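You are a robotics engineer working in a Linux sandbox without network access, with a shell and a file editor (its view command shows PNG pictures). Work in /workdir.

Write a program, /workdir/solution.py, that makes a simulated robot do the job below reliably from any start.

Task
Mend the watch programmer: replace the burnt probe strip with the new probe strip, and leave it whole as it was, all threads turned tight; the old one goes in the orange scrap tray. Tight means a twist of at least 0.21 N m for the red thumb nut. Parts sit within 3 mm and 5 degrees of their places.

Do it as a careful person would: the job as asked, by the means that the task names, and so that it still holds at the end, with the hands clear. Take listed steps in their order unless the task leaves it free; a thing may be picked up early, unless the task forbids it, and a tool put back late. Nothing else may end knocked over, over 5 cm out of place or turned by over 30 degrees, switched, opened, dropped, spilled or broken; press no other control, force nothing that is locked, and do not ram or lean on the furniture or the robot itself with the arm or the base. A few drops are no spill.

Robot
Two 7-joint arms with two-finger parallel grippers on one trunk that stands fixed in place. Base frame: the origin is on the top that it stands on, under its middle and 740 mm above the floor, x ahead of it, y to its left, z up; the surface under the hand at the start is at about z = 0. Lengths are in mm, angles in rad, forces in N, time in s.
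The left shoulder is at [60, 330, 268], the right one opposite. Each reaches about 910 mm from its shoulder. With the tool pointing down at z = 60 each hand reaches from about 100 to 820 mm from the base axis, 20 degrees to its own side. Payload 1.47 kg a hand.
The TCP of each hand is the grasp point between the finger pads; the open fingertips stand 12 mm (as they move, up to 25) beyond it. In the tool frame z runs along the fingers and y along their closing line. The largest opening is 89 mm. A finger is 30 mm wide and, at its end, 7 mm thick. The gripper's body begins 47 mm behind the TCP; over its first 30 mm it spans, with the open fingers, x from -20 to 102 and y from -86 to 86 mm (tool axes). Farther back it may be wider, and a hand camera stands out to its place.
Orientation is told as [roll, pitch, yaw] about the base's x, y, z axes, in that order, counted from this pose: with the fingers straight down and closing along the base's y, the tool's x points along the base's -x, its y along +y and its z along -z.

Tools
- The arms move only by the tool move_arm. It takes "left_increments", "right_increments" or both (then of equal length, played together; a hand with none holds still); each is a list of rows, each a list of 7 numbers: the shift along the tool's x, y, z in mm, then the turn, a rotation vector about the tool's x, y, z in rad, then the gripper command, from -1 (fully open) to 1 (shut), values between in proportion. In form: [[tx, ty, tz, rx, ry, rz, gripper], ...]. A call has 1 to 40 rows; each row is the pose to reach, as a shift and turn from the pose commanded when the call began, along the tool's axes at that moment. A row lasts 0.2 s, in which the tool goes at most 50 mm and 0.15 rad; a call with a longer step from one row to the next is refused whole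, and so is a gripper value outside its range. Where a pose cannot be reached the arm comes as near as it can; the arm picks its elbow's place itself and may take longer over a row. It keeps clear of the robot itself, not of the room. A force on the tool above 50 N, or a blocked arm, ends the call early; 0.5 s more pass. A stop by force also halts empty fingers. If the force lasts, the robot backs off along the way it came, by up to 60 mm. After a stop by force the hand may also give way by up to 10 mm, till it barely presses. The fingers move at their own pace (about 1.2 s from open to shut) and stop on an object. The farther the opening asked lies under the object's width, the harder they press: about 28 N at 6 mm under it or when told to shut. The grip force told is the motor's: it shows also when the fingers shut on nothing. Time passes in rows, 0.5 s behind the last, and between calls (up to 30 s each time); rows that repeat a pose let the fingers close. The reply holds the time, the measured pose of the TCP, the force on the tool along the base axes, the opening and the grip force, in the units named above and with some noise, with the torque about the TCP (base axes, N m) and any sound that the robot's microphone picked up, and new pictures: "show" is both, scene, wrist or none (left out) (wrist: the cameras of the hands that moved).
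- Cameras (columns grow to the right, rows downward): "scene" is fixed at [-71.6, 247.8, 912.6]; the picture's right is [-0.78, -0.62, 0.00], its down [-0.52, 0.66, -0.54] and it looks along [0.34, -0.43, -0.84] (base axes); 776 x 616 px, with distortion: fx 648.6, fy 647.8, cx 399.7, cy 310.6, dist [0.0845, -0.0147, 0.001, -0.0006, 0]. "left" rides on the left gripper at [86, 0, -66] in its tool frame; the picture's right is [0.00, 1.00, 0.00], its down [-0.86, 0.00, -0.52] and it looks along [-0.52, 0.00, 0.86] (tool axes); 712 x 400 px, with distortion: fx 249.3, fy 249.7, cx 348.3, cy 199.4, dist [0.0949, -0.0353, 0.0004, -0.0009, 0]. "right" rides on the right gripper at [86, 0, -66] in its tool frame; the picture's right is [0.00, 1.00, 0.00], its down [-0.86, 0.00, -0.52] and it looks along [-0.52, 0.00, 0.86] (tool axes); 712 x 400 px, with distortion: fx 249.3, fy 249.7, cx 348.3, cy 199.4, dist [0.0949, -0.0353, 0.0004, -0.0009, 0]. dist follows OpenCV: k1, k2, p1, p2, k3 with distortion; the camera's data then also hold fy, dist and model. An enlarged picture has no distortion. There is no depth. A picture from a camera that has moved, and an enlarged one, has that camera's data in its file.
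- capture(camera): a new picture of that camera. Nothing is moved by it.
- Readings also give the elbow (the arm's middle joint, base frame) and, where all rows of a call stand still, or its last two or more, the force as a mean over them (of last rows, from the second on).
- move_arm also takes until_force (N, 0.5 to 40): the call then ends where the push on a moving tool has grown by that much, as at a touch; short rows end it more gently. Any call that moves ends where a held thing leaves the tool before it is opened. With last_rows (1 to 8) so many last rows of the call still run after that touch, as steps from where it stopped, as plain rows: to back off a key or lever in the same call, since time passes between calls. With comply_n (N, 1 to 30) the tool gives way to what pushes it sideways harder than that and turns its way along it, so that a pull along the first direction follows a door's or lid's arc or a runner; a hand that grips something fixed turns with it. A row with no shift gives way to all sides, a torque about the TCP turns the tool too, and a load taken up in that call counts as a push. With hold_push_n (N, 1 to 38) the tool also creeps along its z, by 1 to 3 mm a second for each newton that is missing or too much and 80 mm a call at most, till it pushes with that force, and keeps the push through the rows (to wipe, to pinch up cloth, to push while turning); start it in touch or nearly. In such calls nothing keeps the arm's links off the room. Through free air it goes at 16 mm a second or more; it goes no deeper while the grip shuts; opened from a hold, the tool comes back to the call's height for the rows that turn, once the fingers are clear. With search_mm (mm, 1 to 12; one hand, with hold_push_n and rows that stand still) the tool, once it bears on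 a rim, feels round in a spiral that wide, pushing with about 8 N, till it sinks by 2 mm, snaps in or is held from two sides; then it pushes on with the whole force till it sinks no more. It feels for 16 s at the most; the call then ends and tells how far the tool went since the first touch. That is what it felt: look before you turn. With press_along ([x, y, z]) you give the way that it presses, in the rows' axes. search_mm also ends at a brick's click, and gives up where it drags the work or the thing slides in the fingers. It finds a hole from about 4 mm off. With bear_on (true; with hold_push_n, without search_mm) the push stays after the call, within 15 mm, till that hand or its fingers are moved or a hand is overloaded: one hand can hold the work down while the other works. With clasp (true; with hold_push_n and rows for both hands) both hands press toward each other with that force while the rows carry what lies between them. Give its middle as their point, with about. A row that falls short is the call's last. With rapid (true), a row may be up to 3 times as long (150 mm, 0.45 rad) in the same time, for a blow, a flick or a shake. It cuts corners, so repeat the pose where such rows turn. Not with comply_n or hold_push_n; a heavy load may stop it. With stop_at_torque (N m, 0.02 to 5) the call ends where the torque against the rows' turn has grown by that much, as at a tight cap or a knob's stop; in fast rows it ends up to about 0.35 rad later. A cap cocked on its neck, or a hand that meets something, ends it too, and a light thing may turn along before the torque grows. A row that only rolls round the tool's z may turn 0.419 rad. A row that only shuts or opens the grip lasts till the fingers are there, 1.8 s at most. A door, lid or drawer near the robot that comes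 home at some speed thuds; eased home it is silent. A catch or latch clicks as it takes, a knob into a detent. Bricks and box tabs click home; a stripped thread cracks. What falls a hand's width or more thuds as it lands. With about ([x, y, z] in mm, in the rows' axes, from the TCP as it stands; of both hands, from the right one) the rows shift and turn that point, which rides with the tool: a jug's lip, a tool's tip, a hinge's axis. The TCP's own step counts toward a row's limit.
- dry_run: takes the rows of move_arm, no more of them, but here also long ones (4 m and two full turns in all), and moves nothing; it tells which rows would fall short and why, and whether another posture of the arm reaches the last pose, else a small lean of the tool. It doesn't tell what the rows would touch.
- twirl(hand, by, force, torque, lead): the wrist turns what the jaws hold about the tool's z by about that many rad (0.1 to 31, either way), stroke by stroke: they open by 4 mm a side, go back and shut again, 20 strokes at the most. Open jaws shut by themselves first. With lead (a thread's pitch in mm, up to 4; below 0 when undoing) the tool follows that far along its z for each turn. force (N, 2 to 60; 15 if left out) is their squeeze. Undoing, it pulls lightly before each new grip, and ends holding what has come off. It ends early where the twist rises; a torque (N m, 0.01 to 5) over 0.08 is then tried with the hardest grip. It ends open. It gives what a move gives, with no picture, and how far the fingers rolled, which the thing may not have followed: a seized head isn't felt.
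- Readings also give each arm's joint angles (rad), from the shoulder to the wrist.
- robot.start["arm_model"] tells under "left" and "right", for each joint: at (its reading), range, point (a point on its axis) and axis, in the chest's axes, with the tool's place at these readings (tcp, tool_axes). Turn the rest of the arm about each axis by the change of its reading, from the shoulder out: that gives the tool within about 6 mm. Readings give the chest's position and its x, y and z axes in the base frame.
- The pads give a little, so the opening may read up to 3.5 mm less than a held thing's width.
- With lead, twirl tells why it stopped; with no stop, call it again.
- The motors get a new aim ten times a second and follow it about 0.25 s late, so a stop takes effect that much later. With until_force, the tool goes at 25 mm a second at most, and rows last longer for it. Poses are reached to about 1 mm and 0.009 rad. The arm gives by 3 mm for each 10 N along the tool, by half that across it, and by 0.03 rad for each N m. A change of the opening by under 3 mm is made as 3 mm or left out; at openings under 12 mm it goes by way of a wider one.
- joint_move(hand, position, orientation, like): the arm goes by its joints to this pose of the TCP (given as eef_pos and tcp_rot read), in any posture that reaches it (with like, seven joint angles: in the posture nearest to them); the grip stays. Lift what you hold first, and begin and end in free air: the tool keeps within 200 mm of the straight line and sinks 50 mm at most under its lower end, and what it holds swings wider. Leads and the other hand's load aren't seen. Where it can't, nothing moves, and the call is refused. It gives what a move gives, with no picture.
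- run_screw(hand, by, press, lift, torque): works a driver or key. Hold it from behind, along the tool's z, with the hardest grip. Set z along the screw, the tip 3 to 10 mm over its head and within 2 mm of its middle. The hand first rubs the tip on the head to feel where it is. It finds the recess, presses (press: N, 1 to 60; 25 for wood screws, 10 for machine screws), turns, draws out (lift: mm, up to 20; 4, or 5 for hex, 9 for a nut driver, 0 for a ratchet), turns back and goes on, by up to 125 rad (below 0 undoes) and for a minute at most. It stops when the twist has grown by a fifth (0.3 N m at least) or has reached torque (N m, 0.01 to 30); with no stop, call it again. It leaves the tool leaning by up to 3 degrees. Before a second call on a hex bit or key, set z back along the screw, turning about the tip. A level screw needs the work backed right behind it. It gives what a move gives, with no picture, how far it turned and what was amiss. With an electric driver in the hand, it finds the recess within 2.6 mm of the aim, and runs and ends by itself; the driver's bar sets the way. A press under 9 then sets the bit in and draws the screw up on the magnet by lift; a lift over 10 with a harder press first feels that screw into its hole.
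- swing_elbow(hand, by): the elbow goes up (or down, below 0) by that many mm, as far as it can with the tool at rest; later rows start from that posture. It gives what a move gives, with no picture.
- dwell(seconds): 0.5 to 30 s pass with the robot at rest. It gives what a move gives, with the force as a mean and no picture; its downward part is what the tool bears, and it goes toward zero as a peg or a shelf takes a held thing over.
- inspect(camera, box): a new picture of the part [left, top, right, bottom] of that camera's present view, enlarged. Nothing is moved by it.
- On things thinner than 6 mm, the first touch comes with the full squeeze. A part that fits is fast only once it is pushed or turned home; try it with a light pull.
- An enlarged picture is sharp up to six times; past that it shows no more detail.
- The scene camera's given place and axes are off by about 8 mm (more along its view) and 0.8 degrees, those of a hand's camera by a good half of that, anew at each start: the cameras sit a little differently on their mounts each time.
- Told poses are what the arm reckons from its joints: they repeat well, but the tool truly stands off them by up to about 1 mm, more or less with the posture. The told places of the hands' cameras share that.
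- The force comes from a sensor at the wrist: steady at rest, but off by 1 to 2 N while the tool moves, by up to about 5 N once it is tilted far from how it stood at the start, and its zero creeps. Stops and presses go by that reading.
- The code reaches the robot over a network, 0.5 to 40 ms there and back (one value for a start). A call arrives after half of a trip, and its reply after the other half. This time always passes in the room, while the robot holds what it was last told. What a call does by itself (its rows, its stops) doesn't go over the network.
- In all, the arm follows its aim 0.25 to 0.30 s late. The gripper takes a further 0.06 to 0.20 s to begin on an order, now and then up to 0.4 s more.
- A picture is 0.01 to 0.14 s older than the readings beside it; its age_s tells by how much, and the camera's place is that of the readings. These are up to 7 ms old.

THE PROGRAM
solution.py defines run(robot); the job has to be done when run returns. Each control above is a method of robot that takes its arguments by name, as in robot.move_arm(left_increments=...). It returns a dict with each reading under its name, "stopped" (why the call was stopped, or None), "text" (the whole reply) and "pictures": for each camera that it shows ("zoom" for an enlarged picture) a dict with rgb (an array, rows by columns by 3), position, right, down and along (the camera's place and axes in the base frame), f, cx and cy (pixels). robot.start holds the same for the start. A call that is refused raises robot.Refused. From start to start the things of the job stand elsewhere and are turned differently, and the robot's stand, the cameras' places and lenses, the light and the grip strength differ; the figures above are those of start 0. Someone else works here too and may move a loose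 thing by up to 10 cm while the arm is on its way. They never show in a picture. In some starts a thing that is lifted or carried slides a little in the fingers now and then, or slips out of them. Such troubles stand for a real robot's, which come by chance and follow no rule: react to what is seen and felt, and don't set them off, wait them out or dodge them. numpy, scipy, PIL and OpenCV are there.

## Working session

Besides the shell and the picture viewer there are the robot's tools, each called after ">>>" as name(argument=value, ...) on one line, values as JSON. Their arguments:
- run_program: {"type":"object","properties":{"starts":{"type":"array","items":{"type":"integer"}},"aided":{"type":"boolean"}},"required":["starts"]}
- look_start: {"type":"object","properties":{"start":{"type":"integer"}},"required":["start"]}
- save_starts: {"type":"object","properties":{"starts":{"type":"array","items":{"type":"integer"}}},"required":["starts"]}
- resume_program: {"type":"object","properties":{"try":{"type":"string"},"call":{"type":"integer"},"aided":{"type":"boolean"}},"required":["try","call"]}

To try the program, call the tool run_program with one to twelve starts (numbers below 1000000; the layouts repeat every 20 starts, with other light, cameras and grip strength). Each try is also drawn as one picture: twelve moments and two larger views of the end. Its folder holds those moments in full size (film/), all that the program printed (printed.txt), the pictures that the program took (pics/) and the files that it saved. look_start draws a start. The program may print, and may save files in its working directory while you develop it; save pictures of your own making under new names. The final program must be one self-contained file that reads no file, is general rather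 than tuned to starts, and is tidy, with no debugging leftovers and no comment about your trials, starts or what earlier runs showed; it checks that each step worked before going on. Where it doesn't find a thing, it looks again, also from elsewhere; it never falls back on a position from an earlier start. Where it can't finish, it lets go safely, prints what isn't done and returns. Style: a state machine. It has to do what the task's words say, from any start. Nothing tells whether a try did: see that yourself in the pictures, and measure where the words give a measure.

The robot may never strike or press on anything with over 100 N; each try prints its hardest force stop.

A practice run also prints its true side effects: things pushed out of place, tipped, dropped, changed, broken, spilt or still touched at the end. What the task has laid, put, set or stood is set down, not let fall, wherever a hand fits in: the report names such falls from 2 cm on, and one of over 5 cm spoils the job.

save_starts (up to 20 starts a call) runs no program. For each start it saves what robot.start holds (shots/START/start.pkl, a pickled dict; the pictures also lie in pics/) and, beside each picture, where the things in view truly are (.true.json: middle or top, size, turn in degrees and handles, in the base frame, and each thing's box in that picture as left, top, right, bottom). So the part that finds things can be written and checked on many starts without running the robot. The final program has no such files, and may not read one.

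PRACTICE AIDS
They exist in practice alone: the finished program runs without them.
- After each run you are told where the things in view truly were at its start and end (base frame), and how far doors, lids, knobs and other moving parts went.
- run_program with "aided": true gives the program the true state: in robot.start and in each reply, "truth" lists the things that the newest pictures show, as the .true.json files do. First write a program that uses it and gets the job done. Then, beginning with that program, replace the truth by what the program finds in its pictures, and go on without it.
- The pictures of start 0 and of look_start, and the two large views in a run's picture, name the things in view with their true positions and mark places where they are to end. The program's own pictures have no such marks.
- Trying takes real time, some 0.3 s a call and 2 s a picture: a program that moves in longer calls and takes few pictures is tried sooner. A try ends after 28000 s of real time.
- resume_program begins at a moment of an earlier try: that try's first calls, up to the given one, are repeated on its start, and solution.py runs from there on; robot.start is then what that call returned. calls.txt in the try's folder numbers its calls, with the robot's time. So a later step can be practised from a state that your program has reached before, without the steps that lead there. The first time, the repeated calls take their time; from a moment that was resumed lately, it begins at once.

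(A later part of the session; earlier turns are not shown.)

>>> run_program(starts=[0,2,3,4,5,6,7,8,9,10], aided=true)

```text
start 0: the program ran to its end; ended at 585 s after 235 calls; force stops 0; side effects: none; picture: runs/035_start0/film.png
truly, at the start (base frame, mm): new probe strip middle [305.0, 151.0, 10.0], turned -171.0 degrees; nest plate middle [230.0, -105.0, 53.0], turned -90.0 degrees; clamp bar middle [230.0, -105.0, 75.0], turned -90.0 degrees; blue watch module middle [230.0, -30.0, 60.0], turned -90.0 degrees; blue watch module middle [230.0, -80.0, 60.0], turned -90.0 degrees; blue watch module middle [230.0, -130.0, 60.0], turned -90.0 degrees; blue watch module middle [230.0, -180.0, 60.0], turned -90.0 degrees; red thumb nut middle [230.0, 10.0, 93.0], turned -90.0 degrees; red thumb nut middle [230.0, -220.0, 93.0], turned -90.0 degrees; orange scrap tray top [280.0, -425.0, 4.0], turned -90.0 degrees; leaflet middle [497.0, -151.0, 133.0], turned -93.0 degrees; orange scrap tray middle [280.0, -425.0, 17.0], turned -90.0 degrees
truly, at the end (base frame, mm): new probe strip middle [305.0, 151.0, 10.0], turned -171.0 degrees; nest plate middle [230.0, -105.0, 53.0], turned -90.0 degrees; clamp bar middle [298.0, -52.0, 12.0], turned -91.0 degrees; blue watch module middle [229.0, -30.0, 61.0], turned -90.0 degrees; blue watch module middle [229.0, -80.0, 61.0], turned -90.0 degrees; blue watch module middle [230.0, -130.0, 61.0], turned -90.0 degrees; blue watch module middle [230.0, -180.0, 61.0], turned -90.0 degrees; red thumb nut middle [366.0, 457.0, 10.0], turned 0.0 degrees; red thumb nut middle [159.0, -551.0, 10.0], turned 78.0 degrees; orange scrap tray top [280.0, -425.0, 4.0], turned -90.0 degrees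; leaflet middle [497.0, -151.0, 133.0], turned -93.0 degrees; orange scrap tray middle [280.0, -425.0, 17.0], turned -90.0 degrees
SUMMARY calls 235 clock 585 left ['clamp bar on the table']

start 2: the program ran to its end; ended at 438 s after 199 calls; force stops 0; side effects: none; picture: runs/035_start2/film.png
truly, at the start (base frame, mm): new probe strip middle [201.0, 242.0, 10.0], turned 169.0 degrees; nest plate middle [380.0, 95.0, 53.0], turned -90.0 degrees; clamp bar middle [380.0, 95.0, 75.0], turned -90.0 degrees; blue watch module middle [380.0, 170.0, 60.0], turned -90.0 degrees; blue watch module middle [380.0, 120.0, 60.0], turned -90.0 degrees; blue watch module middle [380.0, 70.0, 60.0], turned -90.0 degrees; blue watch module middle [380.0, 20.0, 60.0], turned -90.0 degrees; red thumb nut middle [380.0, 210.0, 93.0], turned -90.0 degrees; red thumb nut middle [380.0, -20.0, 93.0], turned -90.0 degrees; orange scrap tray top [430.0, -225.0, 4.0], turned -90.0 degrees; leaflet middle [609.0, 223.0, 133.0], turned -90.0 degrees; orange scrap tray middle [430.0, -225.0, 17.0], turned -90.0 degrees
truly, at the end (base frame, mm): new probe strip middle [201.0, 242.0, 10.0], turned 169.0 degrees; nest plate middle [380.0, 95.0, 53.0], turned -90.0 degrees; clamp bar middle [260.0, 42.0, 9.0], turned -89.0 degrees; blue watch module middle [379.0, 170.0, 61.0], turned -90.0 degrees; blue watch module middle [380.0, 120.0, 61.0], turned -90.0 degrees; blue watch module middle [380.0, 70.0, 61.0], turned -90.0 degrees; blue watch module middle [381.0, 20.0, 61.0], turned -90.0 degrees; red thumb nut middle [456.0, 147.0, 10.0], turned -3.0 degrees; orange scrap tray top [430.0, -225.0, 4.0], turned -90.0 degrees; leaflet middle [609.0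, 223.0, 133.0], turned -90.0 degrees; orange scrap tray middle [430.0, -225.0, 17.0], turned -90.0 degrees
SUMMARY calls 199 clock 438 left ['clamp bar on the table']

start 3: the program ran to its end; ended at 1489 s after 796 calls; force stops 0; side effects: none; picture: runs/035_start3/film.png
truly, at the start (base frame, mm): new probe strip middle [171.0, 140.0, 10.0], turned 3.0 degrees; nest plate middle [230.0, -205.0, 53.0], turned -90.0 degrees; clamp bar middle [230.0, -205.0, 75.0], turned -90.0 degrees; blue watch module middle [230.0, -130.0, 60.0], turned -90.0 degrees; blue watch module middle [230.0, -180.0, 60.0], turned -90.0 degrees; blue watch module middle [230.0, -230.0, 60.0], turned -90.0 degrees; blue watch module middle [230.0, -280.0, 60.0], turned -90.0 degrees; red thumb nut middle [230.0, -90.0, 93.0], turned -90.0 degrees; red thumb nut middle [230.0, -320.0, 93.0], turned -90.0 degrees; orange scrap tray top [280.0, -525.0, 4.0], turned -90.0 degrees; leaflet middle [475.0, -125.0, 133.0], turned -94.0 degrees; orange scrap tray middle [280.0, -525.0, 17.0], turned -90.0 degrees
truly, at the end (base frame, mm): nest plate middle [231.0, -205.0, 53.0], turned -90.0 degrees; clamp bar middle [231.0, -205.0, 75.0], turned -90.0 degrees; blue watch module middle [230.0, -130.0, 60.0], turned -90.0 degrees; blue watch module middle [231.0, -181.0, 60.0], turned -90.0 degrees; blue watch module middle [231.0, -230.0, 60.0], turned -90.0 degrees; blue watch module middle [231.0, -280.0, 60.0], turned -90.0 degrees; red thumb nut middle [230.0, -90.0, 93.0], turned -63.0 degrees; red thumb nut middle [230.0, -320.0, 93.0], turned -132.0 degrees; burnt probe strip middle [283.0, -525.0, 14.0], turned -90.0 degrees; orange scrap tray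 top [280.0, -525.0, 4.0], turned -90.0 degrees
SUMMARY calls 796 clock 1489 left []

start 4: the program ran to its end; ended at 1139 s after 574 calls; force stops 0; side effects: none; picture: runs/035_start4/film.png
truly, at the start (base frame, mm): new probe strip middle [255.0, 382.0, 10.0], turned -178.0 degrees; nest plate middle [230.0, -55.0, 53.0], turned -90.0 degrees; clamp bar middle [230.0, -55.0, 75.0], turned -90.0 degrees; blue watch module middle [230.0, 20.0, 60.0], turned -90.0 degrees; blue watch module middle [230.0, -30.0, 60.0], turned -90.0 degrees; blue watch module middle [230.0, -80.0, 60.0], turned -90.0 degrees; blue watch module middle [230.0, -130.0, 60.0], turned -90.0 degrees; red thumb nut middle [230.0, 60.0, 93.0], turned -90.0 degrees; red thumb nut middle [230.0, -170.0, 93.0], turned -90.0 degrees; orange scrap tray top [280.0, -375.0, 4.0], turned -90.0 degrees; leaflet middle [446.0, 7.0, 133.0], turned -96.0 degrees; orange scrap tray middle [280.0, -375.0, 17.0], turned -90.0 degrees
truly, at the end (base frame, mm): nest plate middle [230.0, -55.0, 53.0], turned -90.0 degrees; clamp bar middle [231.0, -56.0, 75.0], turned -90.0 degrees; blue watch module middle [230.0, 21.0, 60.0], turned -90.0 degrees; blue watch module middle [230.0, -30.0, 60.0], turned -91.0 degrees; blue watch module middle [230.0, -80.0, 60.0], turned -90.0 degrees; blue watch module middle [230.0, -130.0, 60.0], turned -89.0 degrees; red thumb nut middle [230.0, 60.0, 93.0], turned -136.0 degrees; red thumb nut middle [230.0, -170.0, 93.0], turned 69.0 degrees; burnt probe strip middle [281.0, -375.0, 14.0], turned -90.0 degrees; orange scrap tray top [280.0, -375.0, 4.0], turned -90.0 degrees
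SUMMARY calls 574 clock 1139 left []

start 5: the program ran to its end; ended at 366 s after 162 calls; force stops 0; side effects: none; picture: runs/035_start5/film.png
truly, at the start (base frame, mm): new probe strip middle [269.0, 280.0, 10.0], turned 133.0 degrees; nest plate middle [280.0, -5.0, 53.0], turned -90.0 degrees; clamp bar middle [280.0, -5.0, 75.0], turned -90.0 degrees; blue watch module middle [280.0, 70.0, 60.0], turned -90.0 degrees; blue watch module middle [280.0, 20.0, 60.0], turned -90.0 degrees; blue watch module middle [280.0, -30.0, 60.0], turned -90.0 degrees; blue watch module middle [280.0, -80.0, 60.0], turned -90.0 degrees; red thumb nut middle [280.0, 110.0, 93.0], turned -90.0 degrees; red thumb nut middle [280.0, -120.0, 93.0], turned -90.0 degrees; orange scrap tray top [330.0, -325.0, 4.0], turned -90.0 degrees; leaflet middle [528.0, -48.0, 133.0], turned -92.0 degrees; orange scrap tray middle [330.0, -325.0, 17.0], turned -90.0 degrees
truly, at the end (base frame, mm): new probe strip middle [269.0, 280.0, 10.0], turned 133.0 degrees; nest plate middle [280.0, -5.0, 53.0], turned -90.0 degrees; clamp bar middle [360.0, 303.0, 12.0], turned -52.0 degrees; blue watch module middle [280.0, 70.0, 61.0], turned -90.0 degrees; blue watch module middle [280.0, 20.0, 61.0], turned -90.0 degrees; blue watch module middle [280.0, -30.0, 61.0], turned -90.0 degrees; blue watch module middle [280.0, -80.0, 61.0], turned -90.0 degrees; red thumb nut middle [161.0, 104.0, 10.0], turned 170.0 degrees; red thumb nut middle [383.0, 146.0, 10.0], turned -134.0 degrees; orange scrap tray top [330.0, -325.0, 4.0], turned -90.0 degrees
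SUMMARY calls 162 clock 366 left ['clamp bar on the table']

start 6: the program ran to its end; ended at 1251 s after 440 calls; force stops 0; side effects: pg scrap was pushed out of place; picture: runs/035_start6/film.png
truly, at the start (base frame, mm): new probe strip middle [276.0, 245.0, 10.0], turned -86.0 degrees; nest plate middle [230.0, -55.0, 53.0], turned -90.0 degrees; clamp bar middle [230.0, -55.0, 75.0], turned -90.0 degrees; blue watch module middle [230.0, 20.0, 60.0], turned -90.0 degrees; blue watch module middle [230.0, -30.0, 60.0], turned -90.0 degrees; blue watch module middle [230.0, -80.0, 60.0], turned -90.0 degrees; blue watch module middle [230.0, -130.0, 60.0], turned -90.0 degrees; red thumb nut middle [230.0, 60.0, 93.0], turned -90.0 degrees; red thumb nut middle [230.0, -170.0, 93.0], turned -90.0 degrees; orange scrap tray top [280.0, -375.0, 4.0], turned -90.0 degrees; leaflet middle [509.0, 65.0, 133.0], turned -92.0 degrees; orange scrap tray middle [280.0, -375.0, 17.0], turned -90.0 degrees
truly, at the end (base frame, mm): new probe strip middle [276.0, 245.0, 10.0], turned -86.0 degrees; nest plate middle [320.0, 408.0, 6.0], turned -1.0 degrees; clamp bar middle [348.0, -577.0, 26.0], turned 176.0 degrees; blue watch module middle [245.0, 409.0, 14.0], turned -1.0 degrees; blue watch module middle [295.0, 408.0, 14.0], turned -1.0 degrees; blue watch module middle [345.0, 408.0, 14.0], turned -1.0 degrees; blue watch module middle [395.0, 407.0, 14.0], turned -1.0 degrees; red thumb nut middle [194.0, 170.0, 10.0], turned -158.0 degrees; red thumb nut middle [353.0, -184.0, 10.0], turned -166.0 degrees; burnt probe strip middle [315.0, -93.0, 38.0], turned -75.0 degrees; orange scrap tray top [238.0, -501.0, 4.0], turned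 -96.0 degrees
SUMMARY calls 440 clock 1251 left ['burnt probe strip in the scrap tray']

start 7: the program ran to its end; ended at 1592 s after 772 calls; force stops 0; side effects: pg burnt was dropped, not set down; picture: runs/035_start7/film.png
truly, at the start (base frame, mm): new probe strip middle [285.0, 62.0, 10.0], turned 160.0 degrees; nest plate middle [280.0, -155.0, 53.0], turned -90.0 degrees; clamp bar middle [280.0, -155.0, 75.0], turned -90.0 degrees; blue watch module middle [280.0, -80.0, 60.0], turned -90.0 degrees; blue watch module middle [280.0, -130.0, 60.0], turned -90.0 degrees; blue watch module middle [280.0, -180.0, 60.0], turned -90.0 degrees; blue watch module middle [280.0, -230.0, 60.0], turned -90.0 degrees; red thumb nut middle [280.0, -40.0, 93.0], turned -90.0 degrees; red thumb nut middle [280.0, -270.0, 93.0], turned -90.0 degrees; orange scrap tray top [330.0, -475.0, 4.0], turned -90.0 degrees; orange scrap tray middle [330.0, -475.0, 17.0], turned -90.0 degrees; leaflet middle [528.0, -226.0, 133.0], turned -96.0 degrees
truly, at the end (base frame, mm): nest plate middle [280.0, -155.0, 53.0], turned -90.0 degrees; clamp bar middle [281.0, -154.0, 75.0], turned -90.0 degrees; blue watch module middle [281.0, -80.0, 60.0], turned -90.0 degrees; blue watch module middle [281.0, -130.0, 60.0], turned -90.0 degrees; blue watch module middle [280.0, -180.0, 60.0], turned -91.0 degrees; blue watch module middle [280.0, -231.0, 60.0], turned -91.0 degrees; red thumb nut middle [280.0, -40.0, 93.0], turned 173.0 degrees; red thumb nut middle [280.0, -270.0, 93.0], turned -120.0 degrees; burnt probe strip middle [399.0, -394.0, 15.0], turned -93.0 degrees; orange scrap tray top [330.0, -475.0, 4.0], turned -90.0 degrees
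SUMMARY calls 772 clock 1592 left []

start 8: the program ran to its end; ended at 417 s after 190 calls; force stops 0; side effects: none; picture: runs/035_start8/film.png
truly, at the start (base frame, mm): new probe strip middle [286.0, 312.0, 10.0], turned -95.0 degrees; nest plate middle [280.0, -5.0, 53.0], turned -90.0 degrees; clamp bar middle [280.0, -5.0, 75.0], turned -90.0 degrees; blue watch module middle [280.0, 70.0, 60.0], turned -90.0 degrees; blue watch module middle [280.0, 20.0, 60.0], turned -90.0 degrees; blue watch module middle [280.0, -30.0, 60.0], turned -90.0 degrees; blue watch module middle [280.0, -80.0, 60.0], turned -90.0 degrees; red thumb nut middle [280.0, 110.0, 93.0], turned -90.0 degrees; red thumb nut middle [280.0, -120.0, 93.0], turned -90.0 degrees; orange scrap tray top [330.0, -325.0, 4.0], turned -90.0 degrees; leaflet middle [508.0, 64.0, 133.0], turned -101.0 degrees; orange scrap tray middle [330.0, -325.0, 17.0], turned -90.0 degrees
truly, at the end (base frame, mm): new probe strip middle [286.0, 312.0, 10.0], turned -95.0 degrees; nest plate middle [128.0, -103.0, 6.0], turned -90.0 degrees; clamp bar middle [372.0, 29.0, 9.0], turned -94.0 degrees; blue watch module middle [123.0, -29.0, 15.0], turned -88.0 degrees; blue watch module middle [128.0, -79.0, 14.0], turned -90.0 degrees; blue watch module middle [128.0, -129.0, 14.0], turned -90.0 degrees; blue watch module middle [122.0, -177.0, 15.0], turned -89.0 degrees; red thumb nut middle [160.0, 104.0, 10.0], turned 170.0 degrees; red thumb nut middle [225.0, -504.0, 10.0], turned 125.0 degrees; burnt probe strip middle [280.0, -5.0, 45.0], turned -90.0 degrees; orange scrap tray top [330.0, -325.0, 4.0], turned -90.0 degrees; orange scrap tray middle [330.0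, -325.0, 17.0], turned -90.0 degrees; leaflet middle [508.0, 64.0, 133.0], turned -101.0 degrees
SUMMARY calls 190 clock 417 left ['nest plate on the table']

start 9: the program ran to its end; ended at 494 s after 204 calls; force stops 0; side effects: none; picture: runs/035_start9/film.png
truly, at the start (base frame, mm): new probe strip middle [320.0, 225.0, 10.0], turned 55.0 degrees; nest plate middle [280.0, -105.0, 53.0], turned -90.0 degrees; clamp bar middle [280.0, -105.0, 75.0], turned -90.0 degrees; blue watch module middle [280.0, -30.0, 60.0], turned -90.0 degrees; blue watch module middle [280.0, -80.0, 60.0], turned -90.0 degrees; blue watch module middle [280.0, -130.0, 60.0], turned -90.0 degrees; blue watch module middle [280.0, -180.0, 60.0], turned -90.0 degrees; red thumb nut middle [280.0, 10.0, 93.0], turned -90.0 degrees; red thumb nut middle [280.0, -220.0, 93.0], turned -90.0 degrees; orange scrap tray top [330.0, -425.0, 4.0], turned -90.0 degrees; leaflet middle [560.0, -92.0, 133.0], turned -89.0 degrees; orange scrap tray middle [330.0, -425.0, 17.0], turned -90.0 degrees
truly, at the end (base frame, mm): new probe strip middle [320.0, 225.0, 10.0], turned 55.0 degrees; nest plate middle [280.0, -105.0, 53.0], turned -90.0 degrees; clamp bar middle [280.0, -105.0, 75.0], turned -90.0 degrees; blue watch module middle [280.0, -30.0, 61.0], turned -90.0 degrees; blue watch module middle [280.0, -80.0, 61.0], turned -90.0 degrees; blue watch module middle [280.0, -130.0, 61.0], turned -90.0 degrees; blue watch module middle [280.0, -180.0, 61.0], turned -90.0 degrees; red thumb nut middle [369.0, 136.0, 10.0], turned -169.0 degrees; red thumb nut middle [230.0, -182.0, 49.0], turned -102.0 degrees; orange scrap tray top [330.0, -425.0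, 4.0], turned -90.0 degrees
SUMMARY calls 204 clock 494 left ['right thumb nut on the table']

start 10: the program ran to its end; ended at 470 s after 194 calls; force stops 0; side effects: none; picture: runs/035_start10/film.png
truly, at the start (base frame, mm): new probe strip middle [229.0, 327.0, 10.0], turned 146.0 degrees; nest plate middle [230.0, -55.0, 53.0], turned -90.0 degrees; clamp bar middle [230.0, -55.0, 75.0], turned -90.0 degrees; blue watch module middle [230.0, 20.0, 60.0], turned -90.0 degrees; blue watch module middle [230.0, -30.0, 60.0], turned -90.0 degrees; blue watch module middle [230.0, -80.0, 60.0], turned -90.0 degrees; blue watch module middle [230.0, -130.0, 60.0], turned -90.0 degrees; red thumb nut middle [230.0, 60.0, 93.0], turned -90.0 degrees; red thumb nut middle [230.0, -170.0, 93.0], turned -90.0 degrees; orange scrap tray top [280.0, -375.0, 4.0], turned -90.0 degrees; orange scrap tray middle [280.0, -375.0, 17.0], turned -90.0 degrees; leaflet middle [497.0, -102.0, 133.0], turned -94.0 degrees
truly, at the end (base frame, mm): new probe strip middle [229.0, 327.0, 10.0], turned 146.0 degrees; nest plate middle [338.0, 1.0, 32.0], turned -73.0 degrees; clamp bar middle [323.0, -28.0, 9.0], turned -88.0 degrees; blue watch module middle [323.0, 59.0, 24.0], turned -98.0 degrees; blue watch module middle [323.0, 19.0, 24.0], turned -59.0 degrees; blue watch module middle [366.0, -40.0, 6.0], turned -89.0 degrees; blue watch module middle [380.0, -78.0, 6.0], turned -101.0 degrees; red thumb nut middle [113.0, 120.0, 10.0], turned 144.0 degrees; red thumb nut middle [112.0, -120.0, 10.0], turned 168.0 degrees; burnt probe strip middle [230.0, -55.0, 45.0], turned -90.0 degrees; orange scrap tray top [280.0, -375.0, 4.0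], turned -90.0 degrees; leaflet middle [497.0, -102.0, 133.0], turned -94.0 degrees
SUMMARY calls 194 clock 470 left ['nest plate on the table']
```

```bash
cd /workdir; cat > dev/dr.sh <<'E'
#!/bin/bash
# drop summary
for d in /workdir/runs/$1_start${2:-*}; do echo "== $(basename $d)"; grep -E "Setback|MOVED|Traceback|Error|SUMMARY|left the tool|passed its limit" $d/log.txt | grep -v "let go" | sed 's/SUMMARY //; s/Setback in /! /; s/thumb nut/nut/g; s/probe //g; s/\. / /g; s/\.\]/]/g; s/\.0\b//g; s/  */ /g' | cut -c1-105 | uniq -c | sed 's/^ *1 //' | head -${3:-24}; done
E
chmod +x dev/dr.sh; dev/dr.sh 035
```

```text
== 035_start0
drop left nut to TABLE row 28 of 43 foot [-211 -52 36]
exam True None lean 1.6 tilt 0.00 [170 90 14] ([171, 91, 14], 90)
exam True None lean 1.6 tilt 0.00 [301 423 14] ([300, 422, 14], 90)
exam True TABLE lean 0 tilt 0.00 [365 456 10] ([366, 457, 10], 0)
drop clamp bar to TABLE row 6 of 12 foot [-58 87 48]
exam True None lean -1.6 tilt 0.20 [295 -57 13] ([298, -52, 12], 90)
! PLAN: no hand can take the clamp bar to its place
exam True None lean -1.6 tilt 0.17 [296 -59 13] ([298, -52, 12], 90)
! PLAN: no hand can take the clamp bar to its place
exam True None lean -1.6 tilt 0.00 [296 -51 12] ([298, -52, 12], 90)
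flipped clamp bar -1.5707963267948966
calls 235 clock 585 left ['clamp bar on the table']
== 035_start10
drop clamp bar to TABLE row 2 of 23 foot [-43 14 115]
exam True TABLE lean 0 tilt 0.00 [323 -28 9] ([323, -28, 9], 0)
drop nest plate to TABLE row 3 of 20 foot [-54 45 115]
exam True None lean 3.1 tilt 0.21 [337 1 29] ([338, 1, 32], 168)
modules out [[59, -6, -1, 179], [21, 6, 1, 180], [-50, -18, -4, 180], [-90, -19, 1, 180]]
calls 194 clock 470 left ['nest plate on the table']
== 035_start2
 !! 128 stopped in row 13 (left hand): the held thing left the tool; the commanded pose is now the measur
! CARRY: it slipped out of the left hand
exam True None lean 0.6 tilt 0.00 [322 311 20] ([322, 312, 10], 0)
exam True TABLE lean 0 tilt 0.00 [411 364 10] ([411, 364, 10], 0)
drop clamp bar to TABLE row 4 of 20 foot [ 46 -57 82]
exam True None lean 3.1 tilt 0.00 [260 43 9] ([260, 42, 9], 180)
flipped clamp bar 3.141592653589793
calls 199 clock 438 left ['clamp bar on the table']
== 035_start3
drop right nut to TABLE row 15 of 51 foot [251 0 48]
exam True None lean 3.1 tilt 0.00 [ 277 -452 14] ([278, -452, 14], 180)
exam True None lean 1.6 tilt 0.00 [ 455 -647 14] ([454, -647, 14], 90)
exam True TABLE lean 0 tilt 0.00 [ 447 -647 10] ([447, -647, 10], 0)
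! RELEASE: the right arm falls short
exam False None lean 0 tilt 0.00 [320 104 10] ([322, 106, 6], 0)
! SEARCH: the right arm falls short
exam False None lean 0 tilt 0.00 [320 104 10] ([322, 106, 6], 0)
! SEARCH: the right arm falls short
exam False None lean 0 tilt 0.00 [320 104 10] ([322, 106, 6], 0)
exam True TABLE lean 0 tilt 0.00 [322 104 10] ([322, 106, 6], 0)
! VERIFY: the new strip isn't seen on the programmer
exam True None lean 0 tilt 0.03 [ 230 -198 48] ([230, -198, 47], 2)
exam True TABLE lean 0 tilt 0.00 [ 111 -137 10] ([112, -137, 10], 0)
! ENTER: the clamp bar doesn't go in
drop left nut to SEAT row 2 of 11 foot [-200 -16 42]
exam True None lean 3.1 tilt 0.00 [176 -34 10] ([209, 23, 22], 0)
exam True None lean 1.6 tilt 0.00 [211 87 14] ([210, 89, 14], 90)
exam True TABLE lean 0 tilt 0.00 [200 84 10] ([201, 86, 10], 0)
calls 796 clock 1489 left []
== 035_start4
 !! 252 stopped in row 2 (left hand): the held thing left the tool; the commanded pose is now the measure
! ENTER: it slipped out of the left hand
exam True SEAT lean 0 tilt 0.00 [230 -55 57] ([230, -55, 53], 0)
! GRASP: the clamp bar is no longer under the hand
exam True TABLE lean 0 tilt 0.00 [340 293 9] ([341, 293, 9], 0)
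drop clamp bar to SEAT row 11 of 26 foot [-263 24 114]
exam True None lean 3.1 tilt 0.15 [226 192 29] ([227, 191, 22], 9)
exam True TABLE lean 0 tilt 0.00 [304 312 9] ([305, 312, 9], 0)
calls 574 clock 1139 left []
== 035_start5
drop right nut to TABLE row 26 of 29 foot [-157 105 24]
exam True TABLE lean 0 tilt 0.00 [382 146 10] ([383, 146, 10], 0)
drop clamp bar to TABLE row 16 of 20 foot [-312 69 24]
exam True None lean -1.6 tilt 0.00 [364 307 12] ([360, 303, 12], 90)
flipped clamp bar -1.5707963267948966
calls 162 clock 366 left ['clamp bar on the table']
== 035_start6
drop left nut to TABLE row 32 of 40 foot [-217 -33 32]
exam True None lean 0.6 tilt 0.00 [196 157 12] ([196, 158, 12], 42)
exam True TABLE lean 0 tilt 0.00 [194 169 10] ([194, 170, 10], 0)
drop burnt strip to TRAY row 5 of 21 foot [48 86 48]
exam True None lean 3.1 tilt 0.00 [355 8 10] ([315, -93, 38], 14)
exam True None lean 0 tilt 0.38 [ 279 -377 23] ([315, -93, 38], 14)
! PLAN: no hand can take the burnt strip to its place
exam True None lean 0 tilt 0.34 [ 279 -377 23] ([315, -93, 38], 14)
! PLAN: no hand can take the burnt strip to its place
exam False None lean 0 tilt 0.34 [ 279 -377 23] ([315, -93, 38], 14)
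exam False None lean 3.1 tilt 0.14 [ 277 -309 29] ([315, -93, 38], 14)
exam True None lean 3.1 tilt 0.36 [ 286 -377 25] ([315, -93, 38], 14)
! PLAN: no hand can take the burnt strip to its place
exam False None lean 3.1 tilt 0.36 [ 286 -377 25] ([315, -93, 38], 14)
exam False None lean -1.6 tilt 0.40 [ 266 -311 23] ([315, -93, 38], 14)
exam True None lean 0 tilt 0.33 [ 284 -377 32] ([315, -93, 38], 14)
 !! 389 stopped in row 1 (right hand): the held thing left the tool; the commanded pose is now the measur
! PICK_UP: it slipped out of the right hand
exam True None lean -1.6 tilt 0.00 [ 227 -347 19] ([315, -93, 38], 14)
! PLAN: no hand can take the burnt strip to its place
exam True None lean 0 tilt 0.17 [ 272 -386 30] ([315, -93, 38], 14)
! LOWER: the burnt strip stops short of its place
 !! MOVED 426 orange scrap tray [280, -375, 17] [170, -456, 18]
! LOWER: the burnt strip stops short of its place
== 035_start7
drop left nut to TABLE row 25 of 41 foot [-277 -34 30]
exam True None lean 3.1 tilt 0.00 [273 159 10] ([273, 159, 10], 180)
exam True None lean 1.6 tilt 0.00 [417 310 14] ([417, 310, 14], 90)
exam True TABLE lean 0 tilt 0.00 [415 314 10] ([415, 313, 10], 0)
drop burnt strip to TRAY row 15 of 21 foot [239 146 115]
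exam False None lean 0 tilt 0.00 [ 430 -404 135] ([399, -394, 15], 90)
exam True None lean 0 tilt 0.14 [197 94 14] ([399, -394, 15], 90)
exam True TRAY lean 3.1 tilt 0.00 [ 331 -474 14] ([399, -394, 15], 90)
! SIGHT: the new strip isn't where it was
      2 exam False TABLE lean 0 tilt 0.00 [288 64 10] ([330, -474, 14], 0)
exam True TRAY lean 0 tilt 0.00 [ 331 -474 14] ([330, -474, 14], 0)
drop nest plate to SEAT row 4 of 20 foot [-255 56 24]
exam True TABLE lean 0 tilt 0.00 [336 110 10] ([335, 110, 6], 0)
drop right nut to SEAT row 5 of 18 foot [300 -50 36]
exam True None lean 1.6 tilt 0.00 [ 203 -455 14] ([203, -456, 14], 90)
exam True None lean 1.6 tilt 0.00 [ 193 -553 14] ([192, -552, 14], 90)
! LOWER: the right arm falls short
      4 ! LOWER: the right nut stops short of its place
exam True TABLE lean 0 tilt 0.00 [ 131 -567 10] ([130, -567, 10], 0)
calls 772 clock 1592 left []
== 035_start8
drop clamp bar to TABLE row 2 of 20 foot [-34 38 115]
exam True TABLE lean 0 tilt 0.00 [372 28 9] ([372, 29, 9], 0)
modules out [[73, -7, 15, 6]]
calls 190 clock 417 left ['nest plate on the table']
== 035_start9
drop right nut to TABLE row 10 of 40 foot [ 97 -54 78]
exam True None lean 1.6 tilt 0.00 [ 229 -183 50] ([230, -182, 49], 90)
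! PLAN: no hand can take the right nut to its place
exam True None lean 1.6 tilt 0.00 [ 229 -183 52] ([230, -182, 49], 90)
! PLAN: no hand can take the right nut to its place
exam True None lean 1.8 tilt 0.00 [ 229 -183 51] ([230, -182, 49], 90)
! PLAN: no hand can take the right nut to its place
exam True None lean 1.6 tilt 0.00 [ 229 -183 52] ([230, -182, 49], 90)
! PLAN: no hand can take the right nut to its place
exam True None lean 1.6 tilt 0.00 [ 229 -183 52] ([230, -182, 49], 90)
! PLAN: no hand can take the right nut to its place
exam True None lean 1.8 tilt 0.00 [ 229 -183 51] ([230, -182, 49], 90)
! PLAN: no hand can take the right nut to its place
exam True None lean 1.8 tilt 0.00 [ 229 -183 51] ([230, -182, 49], 90)
! PLAN: no hand can take the right nut to its place
calls 204 clock 494 left ['right nut on the table']
```

```bash
cd /workdir; wc -l src/*; cat src/00_header.py src/10_frames.py src/20_edges.py src/30_shapes.py
```

```text
   31 src/00_header.py
   92 src/10_frames.py
  239 src/20_edges.py
   89 src/30_shapes.py
  147 src/40_colours.py
  116 src/45_parts.py
  122 src/47_seek.py
  163 src/50_arm.py
   98 src/55_wrench.py
  185 src/60_planning.py
  732 src/70_job.py
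 2014 total
"""Mend the watch programmer: swap the burnt probe strip for the new one and build it up again.

Lengths are in mm, angles in rad, forces in N. Poses are 4 x 4 matrices in the base frame. A thing's own
frame lies in the middle of its foot, with x along its length.
"""

import contextlib
import enum
import itertools
from dataclasses import dataclass, replace

import cv2
import numpy as np
from scipy import ndimage
from scipy.spatial.transform import Rotation

PIXEL_MIDDLE = 0.5
MOUNT_DOUBT = np.array([6, 6, 10, 0.01, 0.01, 0.01])
WIDE_OPEN = 89.0


class Setback(Exception):
    """A step that did not go as it should."""


class Slipped(Setback):
    """The held thing has left the fingers."""


class OutOfReach(Setback):
    """The arm falls short of a pose."""


# ---------------------------------------------------------------- frames

UP = np.array([0.0, 0.0, 1.0])
TOOL_AT_ZERO = np.diag([-1.0, 1.0, -1.0])


def wrap(angle):
    return (angle + np.pi) % (2 * np.pi) - np.pi


def turn(rotvec):
    return Rotation.from_rotvec(np.array(rotvec, float)).as_matrix()


def rotvec(matrix):
    return Rotation.from_matrix(matrix).as_rotvec()


def frame(position=(0, 0, 0), axes=None):
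    pose = np.eye(4)
    pose[:3, 3] = position
    if axes is not None:
        pose[:3, :3] = axes
    return pose


def shift(x=0.0, y=0.0, z=0.0):
    return frame((x, y, z))


def spin(x=0.0, y=0.0, z=0.0):
    return frame(axes=turn((x, y, z)))


def flat(x, y, z, yaw):
    return frame((x, y, z), turn((0, 0, yaw)))


def nudge(six):
    """The pose of a shift and a rotation vector."""
    return frame(six[:3], turn(six[3:]))


def inverse(pose):
    return frame(-pose[:3, :3].T @ pose[:3, 3], pose[:3, :3].T)


def apply(pose, points):
    return np.asarray(points, float) @ pose[:3, :3].T + pose[:3, 3]


def heading(pose):
    return np.arctan2(pose[1, 0], pose[0, 0])


def at_height(pose, z):
    return frame((pose[0, 3], pose[1, 3], z), pose[:3, :3])


def raised(pose, by):
    return shift(z=by) @ pose


def levelled(pose, z):
    return flat(*pose[:2, 3], z, heading(pose))


def facing_like(pose, other):
    """The pose, turned end for end if that brings its heading nearer to the other's."""
    return pose @ spin(z=np.pi * (abs(wrap(heading(pose) - heading(other))) > np.pi / 2))


def tilt(pose):
    return float(np.arccos(np.clip(pose[2, 2], -1, 1)))


def apart(a, b):
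    """Level distance between two poses or points."""
    a, b = (np.asarray(p, float) for p in (a, b))
    a, b = (p[:2, 3] if p.ndim == 2 else p[:2] for p in (a, b))
    return float(np.linalg.norm(a - b))


def downward(x, y, z, azimuth):
    """A tool pose with the fingers down and the camera on the side of the azimuth."""
    return flat(x, y, z, azimuth) @ spin(x=np.pi)


def corners(low, high):
    return np.array(list(itertools.product(*zip(low, high))), float)


# ---------------------------------------------------------------- pictures and edge fitting

class Camera:
    """What is learnt about a camera: its error on the mount, in its own axes, and how it sees the table."""

    def __init__(self):
        self.error = np.zeros(6)
        self.table = None


class View:
    """A picture, with the pose that it was taken from and the boxes that block its sight."""

    def __init__(self, picture, camera, blinds=()):
        self.rgb = np.asarray(picture["rgb"], np.float32)
        self.smooth = cv2.GaussianBlur(self.rgb, (0, 0), 0.8)
        self.size = np.array(self.rgb.shape[1::-1])
        axes = np.column_stack([picture[key] for key in ("right", "down", "along")])
        self.told = frame(picture["position"], turn(rotvec(axes)))
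        self.focal = np.array([picture["f"], picture.get("fy", picture["f"])])
        self.centre = np.array([picture["cx"], picture["cy"]]) - PIXEL_MIDDLE
        self.lens = np.array(picture.get("dist", np.zeros(5)), float)
        self.camera = camera
        self.blinds = list(blinds)

    @property
    def pose(self):
        return self.told @ nudge(self.camera.error)

    def pixels(self, local):
        """Pixels of points in the camera's axes; far off the picture for what it can't see."""
        depth = np.maximum(local[..., 2], 1e-3)
        x, y = local[..., 0] / depth, local[..., 1] / depth
        k1, k2, p1, p2, k3 = self.lens
        r2 = x * x + y * y
        bend = 1 + r2 * (k1 + r2 * (k2 + r2 * k3))
        bent = np.stack([x * bend + 2 * p1 * x * y + p2 * (r2 + 2 * x * x),
                         y * bend + 2 * p2 * x * y + p1 * (r2 + 2 * y * y)], -1)
        return np.where((r2 < 2.9)[..., None], bent * self.focal + self.centre, -1e4)

    def project(self, points):
        return self.pixels(apply(inverse(self.pose), points))

    def on_level(self, pixels, z):
        """Where the rays of these pixels meet the level z."""
        matrix = np.array([[self.focal[0], 0, self.centre[0]], [0, self.focal[1], self.centre[1]], [0, 0, 1]])
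        plain = cv2.undistortPoints(np.asarray(pixels, float).reshape(-1, 1, 2), matrix, self.lens)[:, 0]
        pose = self.pose
        rays = np.column_stack([plain, np.ones(len(plain))]) @ pose[:3, :3].T
        return pose[:3, 3] + rays * (z - pose[2, 3]) / np.minimum(rays[:, 2:], -1e-3)

    def sees(self, points, blinds=(), margin=2):
        """Which points lie in the picture with no blind (pose, low, high) in front of them."""
        pixels = self.project(points)
        clear = np.all((pixels >= margin) & (pixels < self.size - 1 - margin), -1)
        for pose, low, high in self.blinds + list(blinds):
            back = inverse(pose)
            eye = apply(back, self.pose[:3, 3])
            rays = apply(back, points) - eye
            rays[np.abs(rays) < 1e-9] = 1e-9
            near, far = (np.array(low) - eye) / rays, (np.array(high) - eye) / rays
            enter, leave = np.minimum(near, far).max(-1), np.maximum(near, far).min(-1)
            clear &= ~((enter < leave) & (enter < 1) & (leave > 0))
        return clear

    def clear(self):
        """A picture that is 1 where nothing blocks the sight."""
        pixels = np.stack(np.meshgrid(*(np.linspace(0, side - 1, side // 4) for side in self.size)), -1)
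        clear = self.sees(self.on_level(pixels, 0)).reshape(pixels.shape[:2])
        return cv2.resize(clear.astype(np.float32), tuple(map(int, self.size)))

    def sample(self, image, pixels):
        return cv2.remap(image, pixels.astype(np.float32), None, cv2.INTER_LINEAR, borderMode=cv2.BORDER_REPLICATE)


class Shape:
    """A thing's visible edges, as points with a tangent and the normals of the faces that show them."""

    def __init__(self):
        self.edges = np.zeros((0, 4, 3))
        self.solids = []

    def line(self, start, end, face, other=None, spacing=4.0):
        start, end = np.array(start, float), np.array(end, float)
        length = np.linalg.norm(end - start)
        count = int(np.clip(length / spacing, 5, 40))
        rows = [(start + (end - start) * t, (end - start) / length, face, face if other is None else other)
                for t in (np.arange(count) + 1.0) / (count + 1)]
        self.edges = np.concatenate([self.edges, np.array(rows, float)])
        return self

    def loop(self, points, face=UP):
        """A closed, smooth outline of a flat face."""
        tangents = np.roll(points, -1, 0) - np.roll(points, 1, 0)
        tangents /= np.linalg.norm(tangents, axis=1)[:, None]
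        faces = np.tile(face, (len(points), 1))
        self.edges = np.concatenate([self.edges, np.stack([points, tangents, faces, faces], 1)])
        return self

    def circle(self, x, y, z, radius, count=12, face=UP):
        angles = np.arange(count) * 2 * np.pi / count
        return self.loop(np.column_stack([x + radius * np.cos(angles), y + radius * np.sin(angles),
                                          np.full(count, z)]), face)

    def solid(self, low, high):
        self.solids.append((np.array(low) + 0.3, np.array(high) - 0.3))
        return self

    def block(self, length, width, foot, top, foot_edges=True):
        ring = np.array([(-1, -1, 0), (1, -1, 0), (1, 1, 0), (-1, 1, 0)]) * (length / 2, width / 2, 0)
        for start, end in zip(ring, np.roll(ring, -1, 0)):
            outward = (start + end) / np.linalg.norm(start + end)
            self.line(start + top * UP, end + top * UP, UP, outward)
            if foot_edges:
                self.line(start + foot * UP, end + foot * UP, outward, spacing=12.0)
            self.line(start + foot * UP, end + foot * UP, -UP)
        return self.solid((-length / 2, -width / 2, foot), (length / 2, width / 2, top))

    def add(self, other, x=0.0, z=0.0):
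        edges = other.edges.copy()
        edges[:, 0] += (x, 0, z)
        self.edges = np.concatenate([self.edges, edges])
        self.solids += [(low + (x, 0, z), high + (x, 0, z)) for low, high in other.solids]
        return self


class Scan:
    """How sharp the picture's steps are across each visible edge point, up to reach mm from it."""

    STEP = 0.5

    def __init__(self, view, shape, pose, reach):
        self.view = view
        points = apply(pose, shape.edges[:, 0])
        tangents, faces, others = (shape.edges[:, k] @ pose[:3, :3].T for k in (1, 2, 3))
        sight = view.pose[:3, 3] - points
        distance = np.linalg.norm(sight, axis=1)
        facing = np.maximum((sight * faces).sum(1), (sight * others).sum(1)) / distance
        keep = (facing > 0.12) & view.sees(points, [(pose, *solid) for solid in shape.solids], margin=4)
        self.count = int(keep.sum())
        if not self.count:
            return
        self.local = shape.edges[keep, 0]
        self.lengthwise = np.abs(shape.edges[keep, 1, 0]) > 0.95
        self.origin = view.project(points[keep])
        along = view.project(points[keep] + 0.2 * tangents[keep]) - self.origin
        along /= np.linalg.norm(along, axis=1)[:, None] + 1e-9
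        self.across = along[:, ::-1] * (1, -1)
        self.scale = view.focal[0] / apply(inverse(view.pose), points[keep])[:, 2]
        self.half = int(min(reach * self.scale.max() + 3, 90) / self.STEP)
        self.offsets = np.arange(-self.half, self.half + 1) * self.STEP
        pixels = self.origin[:, None] + self.across[:, None] * self.offsets[:, None]
        colours = sum(view.sample(view.smooth, pixels + side * along[:, None]) for side in (-1.5, 0, 1.5)) / 3
        self.steps = np.linalg.norm(np.gradient(colours, self.STEP, axis=1), axis=2)
        self.dazzled = colours[:, np.abs(self.offsets) <= 2].min((1, 2)) > 245

    def offset(self, pose, error):
        """How far across its edge each point lies, in pixels, with this pose and camera error."""
        local = apply(inverse(self.view.told @ nudge(error)) @ pose, self.local)
        return ((self.view.pixels(local) - self.origin) * self.across).sum(1)

    def slopes(self, pose, of_camera=False):
        error = self.view.camera.error
        tiny = np.diag([1e-2] * 3 + [1e-4] * 3)
        moved = [self.offset(pose, error + d) if of_camera else self.offset(pose @ nudge(d), error) for d in tiny]
        return (np.column_stack(moved) - self.offset(pose, error)[:, None]) / tiny.diagonal()

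    def peaks(self):
        inner = self.steps[:, 1:-1]
        tops = (inner >= self.steps[:, :-2]) & (inner > self.steps[:, 2:]) & (inner > 2.5)
        return np.pad(np.where(tops, inner / (inner + 8), 0), ((0, 0), (1, 1)))

    def match(self, tolerance):
        """The likeliest step near each point: its offset in pixels and a weight."""
        width = np.maximum(tolerance * self.scale, 0.8)[:, None]
        merit = self.peaks() * np.exp(-0.5 * (self.offsets / width) ** 2)
        rows, best = np.arange(self.count), np.clip(merit.argmax(1), 1, 2 * self.half - 1)
        before, top, after = (self.steps[rows, best + k] for k in (-1, 0, 1))
        finer = np.clip(0.5 * (before - after) / np.minimum(before - 2 * top + after, -1e-6), -1, 1)
        return self.offsets[best] + finer * self.STEP, merit[rows, best]


def vote(shape, pose, views, spans, pitch=1.5):
    """The pose, on a grid of spans about the given one, that lays most edges on steps of the pictures."""
    length, width = np.abs(shape.edges[:, 0, :2]).max(0)
    levers = np.array([1, 1, 1, width, length, max(length, width)])
    units = pitch / levers
    axes = [np.arange(-round(span / unit), round(span / unit) + 1) * unit for span, unit in zip(spans, units)]
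    grid = np.stack(np.meshgrid(*axes, indexing="ij"), -1).reshape(-1, 6).astype(np.float32)
    reach = max(spans[:3]) + max(levers[3:] * spans[3:]) + pitch
    votes = np.zeros(len(grid))
    for view in views:
        scan = Scan(view, shape, pose, reach)
        if not scan.count:
            continue
        blur = 0.6 * pitch * np.median(scan.scale) / scan.STEP
        lobe = -0.5 * (np.arange(-int(2 * blur) - 1, int(2 * blur) + 2) / blur) ** 2
        merit = np.exp(ndimage.grey_dilation(np.log(scan.peaks() + 1e-6), structure=lobe[None]))
        for row, slope in zip(merit, scan.slopes(pose).astype(np.float32)):
            votes += row[np.clip(np.rint(grid @ slope / scan.STEP).astype(int) + scan.half, 0, 2 * scan.half)]
    return pose @ nudge(grid[np.argmax(votes - 1e-3 * np.abs(grid / units).sum(1))])


def refine(shape, pose, views, freedom, tolerances=(1.5, 1.0, 0.6, 0.4), camera=None, seeds=None):
    """Fit the pose to the edges, and with a camera its error too. Gives the pose and the share that fits.

    freedom holds the pose's expected errors in its own axes; seeds, a pose for each view to start matching from.
    The edges along the thing make up only half of the share, as they also fit where it is shifted lengthwise.
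    """
    doubt = np.r_[np.maximum(freedom, 1e-7), MOUNT_DOUBT if camera else np.full(6, 1e-7)]
    change = np.r_[np.zeros(6), camera.error if camera else np.zeros(6)]
    share = 0.0
    for tolerance in tolerances:
        scans = [Scan(view, shape, seed, 3 * tolerance) for view, seed in zip(views, seeds or [pose] * len(views))]
        found = [(scan, *scan.match(tolerance)) for scan in scans if scan.count]
        if not found:
            return pose, 0.0
        for sweep in range(4):
            normal, pull, fits = np.diag(doubt ** -2.0), -change / doubt ** 2, []
            for scan, offsets, merit in found:
                miss = offsets - scan.offset(pose, scan.view.camera.error)
                slopes = np.hstack([scan.slopes(pose),
                                    scan.slopes(pose, True) if camera else np.zeros((scan.count, 6))])
                width = np.maximum(0.5 * tolerance * scan.scale, 0.4) * (30 if seeds and sweep == 0 else 1)
                weight = merit / (1 + (miss / width) ** 2) / np.maximum(0.5 * scan.scale, 1.0) ** 2
                normal += slopes.T @ (slopes * weight[:, None])
                pull += slopes.T @ (weight * miss)
                fits.append((merit > 0.05) & (np.abs(miss) < np.maximum(0.6 * scan.scale, 0.8)))
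            step = np.linalg.solve(normal, pull)
            change += step
            pose = pose @ nudge(step[:6])
            if camera:
                camera.error = change[6:].copy()
        fits = np.concatenate(fits)
        lengthwise, counts = np.hstack([(scan.lengthwise, 1 - 0.7 * scan.dazzled) for scan, _, _ in found])
        seeds, share = None, np.mean([fits[lengthwise == k].sum() / max(counts[lengthwise == k].sum(), 8) for k in (0, 1)])
    return pose, float(share)


# ---------------------------------------------------------------- what the things look like

STUD_X, STUD_TOP = 115.0, 100.0
NESTS_X = (-75.0, -25.0, 25.0, 75.0)
LEAFLET_WIDTH, LEAFLET_SLOPE, LEAFLET_LEAN = 420.0, 306.0, np.radians(60)


def rounded(length, width, radius, x, z):
    """Points on the corners of a rounded rectangle."""
    angles = np.concatenate([np.radians(np.linspace(1, 89, 5) + 90 * quarter) for quarter in range(4)])
    ring = np.column_stack([np.cos(angles), np.sin(angles)])
    ring = radius * ring + np.sign(ring) * (length / 2 - radius, width / 2 - radius)
    return np.column_stack([ring[:, 0] + x, ring[:, 1], np.full(len(ring), z)])


def base_shape():
    shape = Shape().block(277.6, 108, 0, 35, foot_edges=False)
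    for x in NESTS_X:
        shape.circle(x, -43.8, 35.6, 2.5, count=8)
    for end in (-1, 1):
        shape.circle(end * STUD_X, 0, 47, 9, count=16).circle(end * STUD_X, 0, STUD_TOP - 0.3, 2.95)
        shape.solid((end * STUD_X - 4, -4, 47), (end * STUD_X + 4, 4, STUD_TOP - 0.3))
        for side in (-1, 1):
            shape.line((end * 98.8, side * 5.6, 40), (end * 98.8, side * 18.7, 40), UP)
            shape.line((end * 85.7, side * 18.7, 40), (end * 98.8, side * 18.7, 40), UP)
    return shape


def strip_shape(probes=True):
    shape = Shape().block(188.6, 30, 0, 11.6)
    for x in NESTS_X if probes else ():
        shape.loop(rounded(13, 5, 1, x, 14.3)[[0, 4, 5, 9, 10, 14, 15, 19]])
    return shape


def module_shape():
    return Shape().loop(rounded(27.5, 33.2, 5, 0, 11)).solid((-15, -18, 0), (15, 18, 10))


def drilled(length, width, foot, top, radius):
    """A block with holes for the studs."""
    shape = Shape().block(length, width, foot, top)
    for x in (-STUD_X, STUD_X):
        shape.circle(x, 0, top, radius, count=16).circle(x, 0, foot, radius, count=16, face=-UP)
    return shape


def plate_shape():
    shape = drilled(256, 54, 0, 8, 4.8)
    for x in NESTS_X:
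        shape.add(module_shape(), x, 8)
    return shape


def bar_shape():
    return drilled(255.6, 23.6, 6.8, 18, 5.25)


def nut_shape(lobes=True):
    shape = Shape().circle(0, 0, 19, 4.3, count=16)
    if not lobes:
        return shape.solid((-14, -14, 7), (14, 14, 19))
    angles = np.arange(56) * 2 * np.pi / 56
    radii = 13.5 + 1.63 * np.cos(7 * angles)
    return shape.loop(np.column_stack([radii * np.cos(angles), radii * np.sin(angles), np.full(56, 19)]))


def tray_shape():
    shape = Shape().loop(rounded(259, 118, 25, 0, 33))
    for side in (-1, 1):
        shape.line((-105, side * 59, 33), (105, side * 59, 33), UP)
        shape.line((side * 129.5, -35, 33), (side * 129.5, 35, 33), UP)
    return shape


def leaflet_shape():
    face = spin(x=LEAFLET_LEAN)
    ring = apply(face, np.array([(-0.5, 0, 0), (0.5, 0, 0), (0.5, 1, 0), (-0.5, 1, 0)]) * (LEAFLET_WIDTH, LEAFLET_SLOPE, 0))
    shape = Shape()
    for start, end in zip(ring, np.roll(ring, -1, 0)):
        shape.line(start, end, face[:3, 2])
    return shape


def whole_shape():
    shape = base_shape().add(plate_shape(), z=47).add(bar_shape(), z=66)
    return shape.add(nut_shape(lobes=False), -STUD_X, 84).add(nut_shape(lobes=False), STUD_X, 84)
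```

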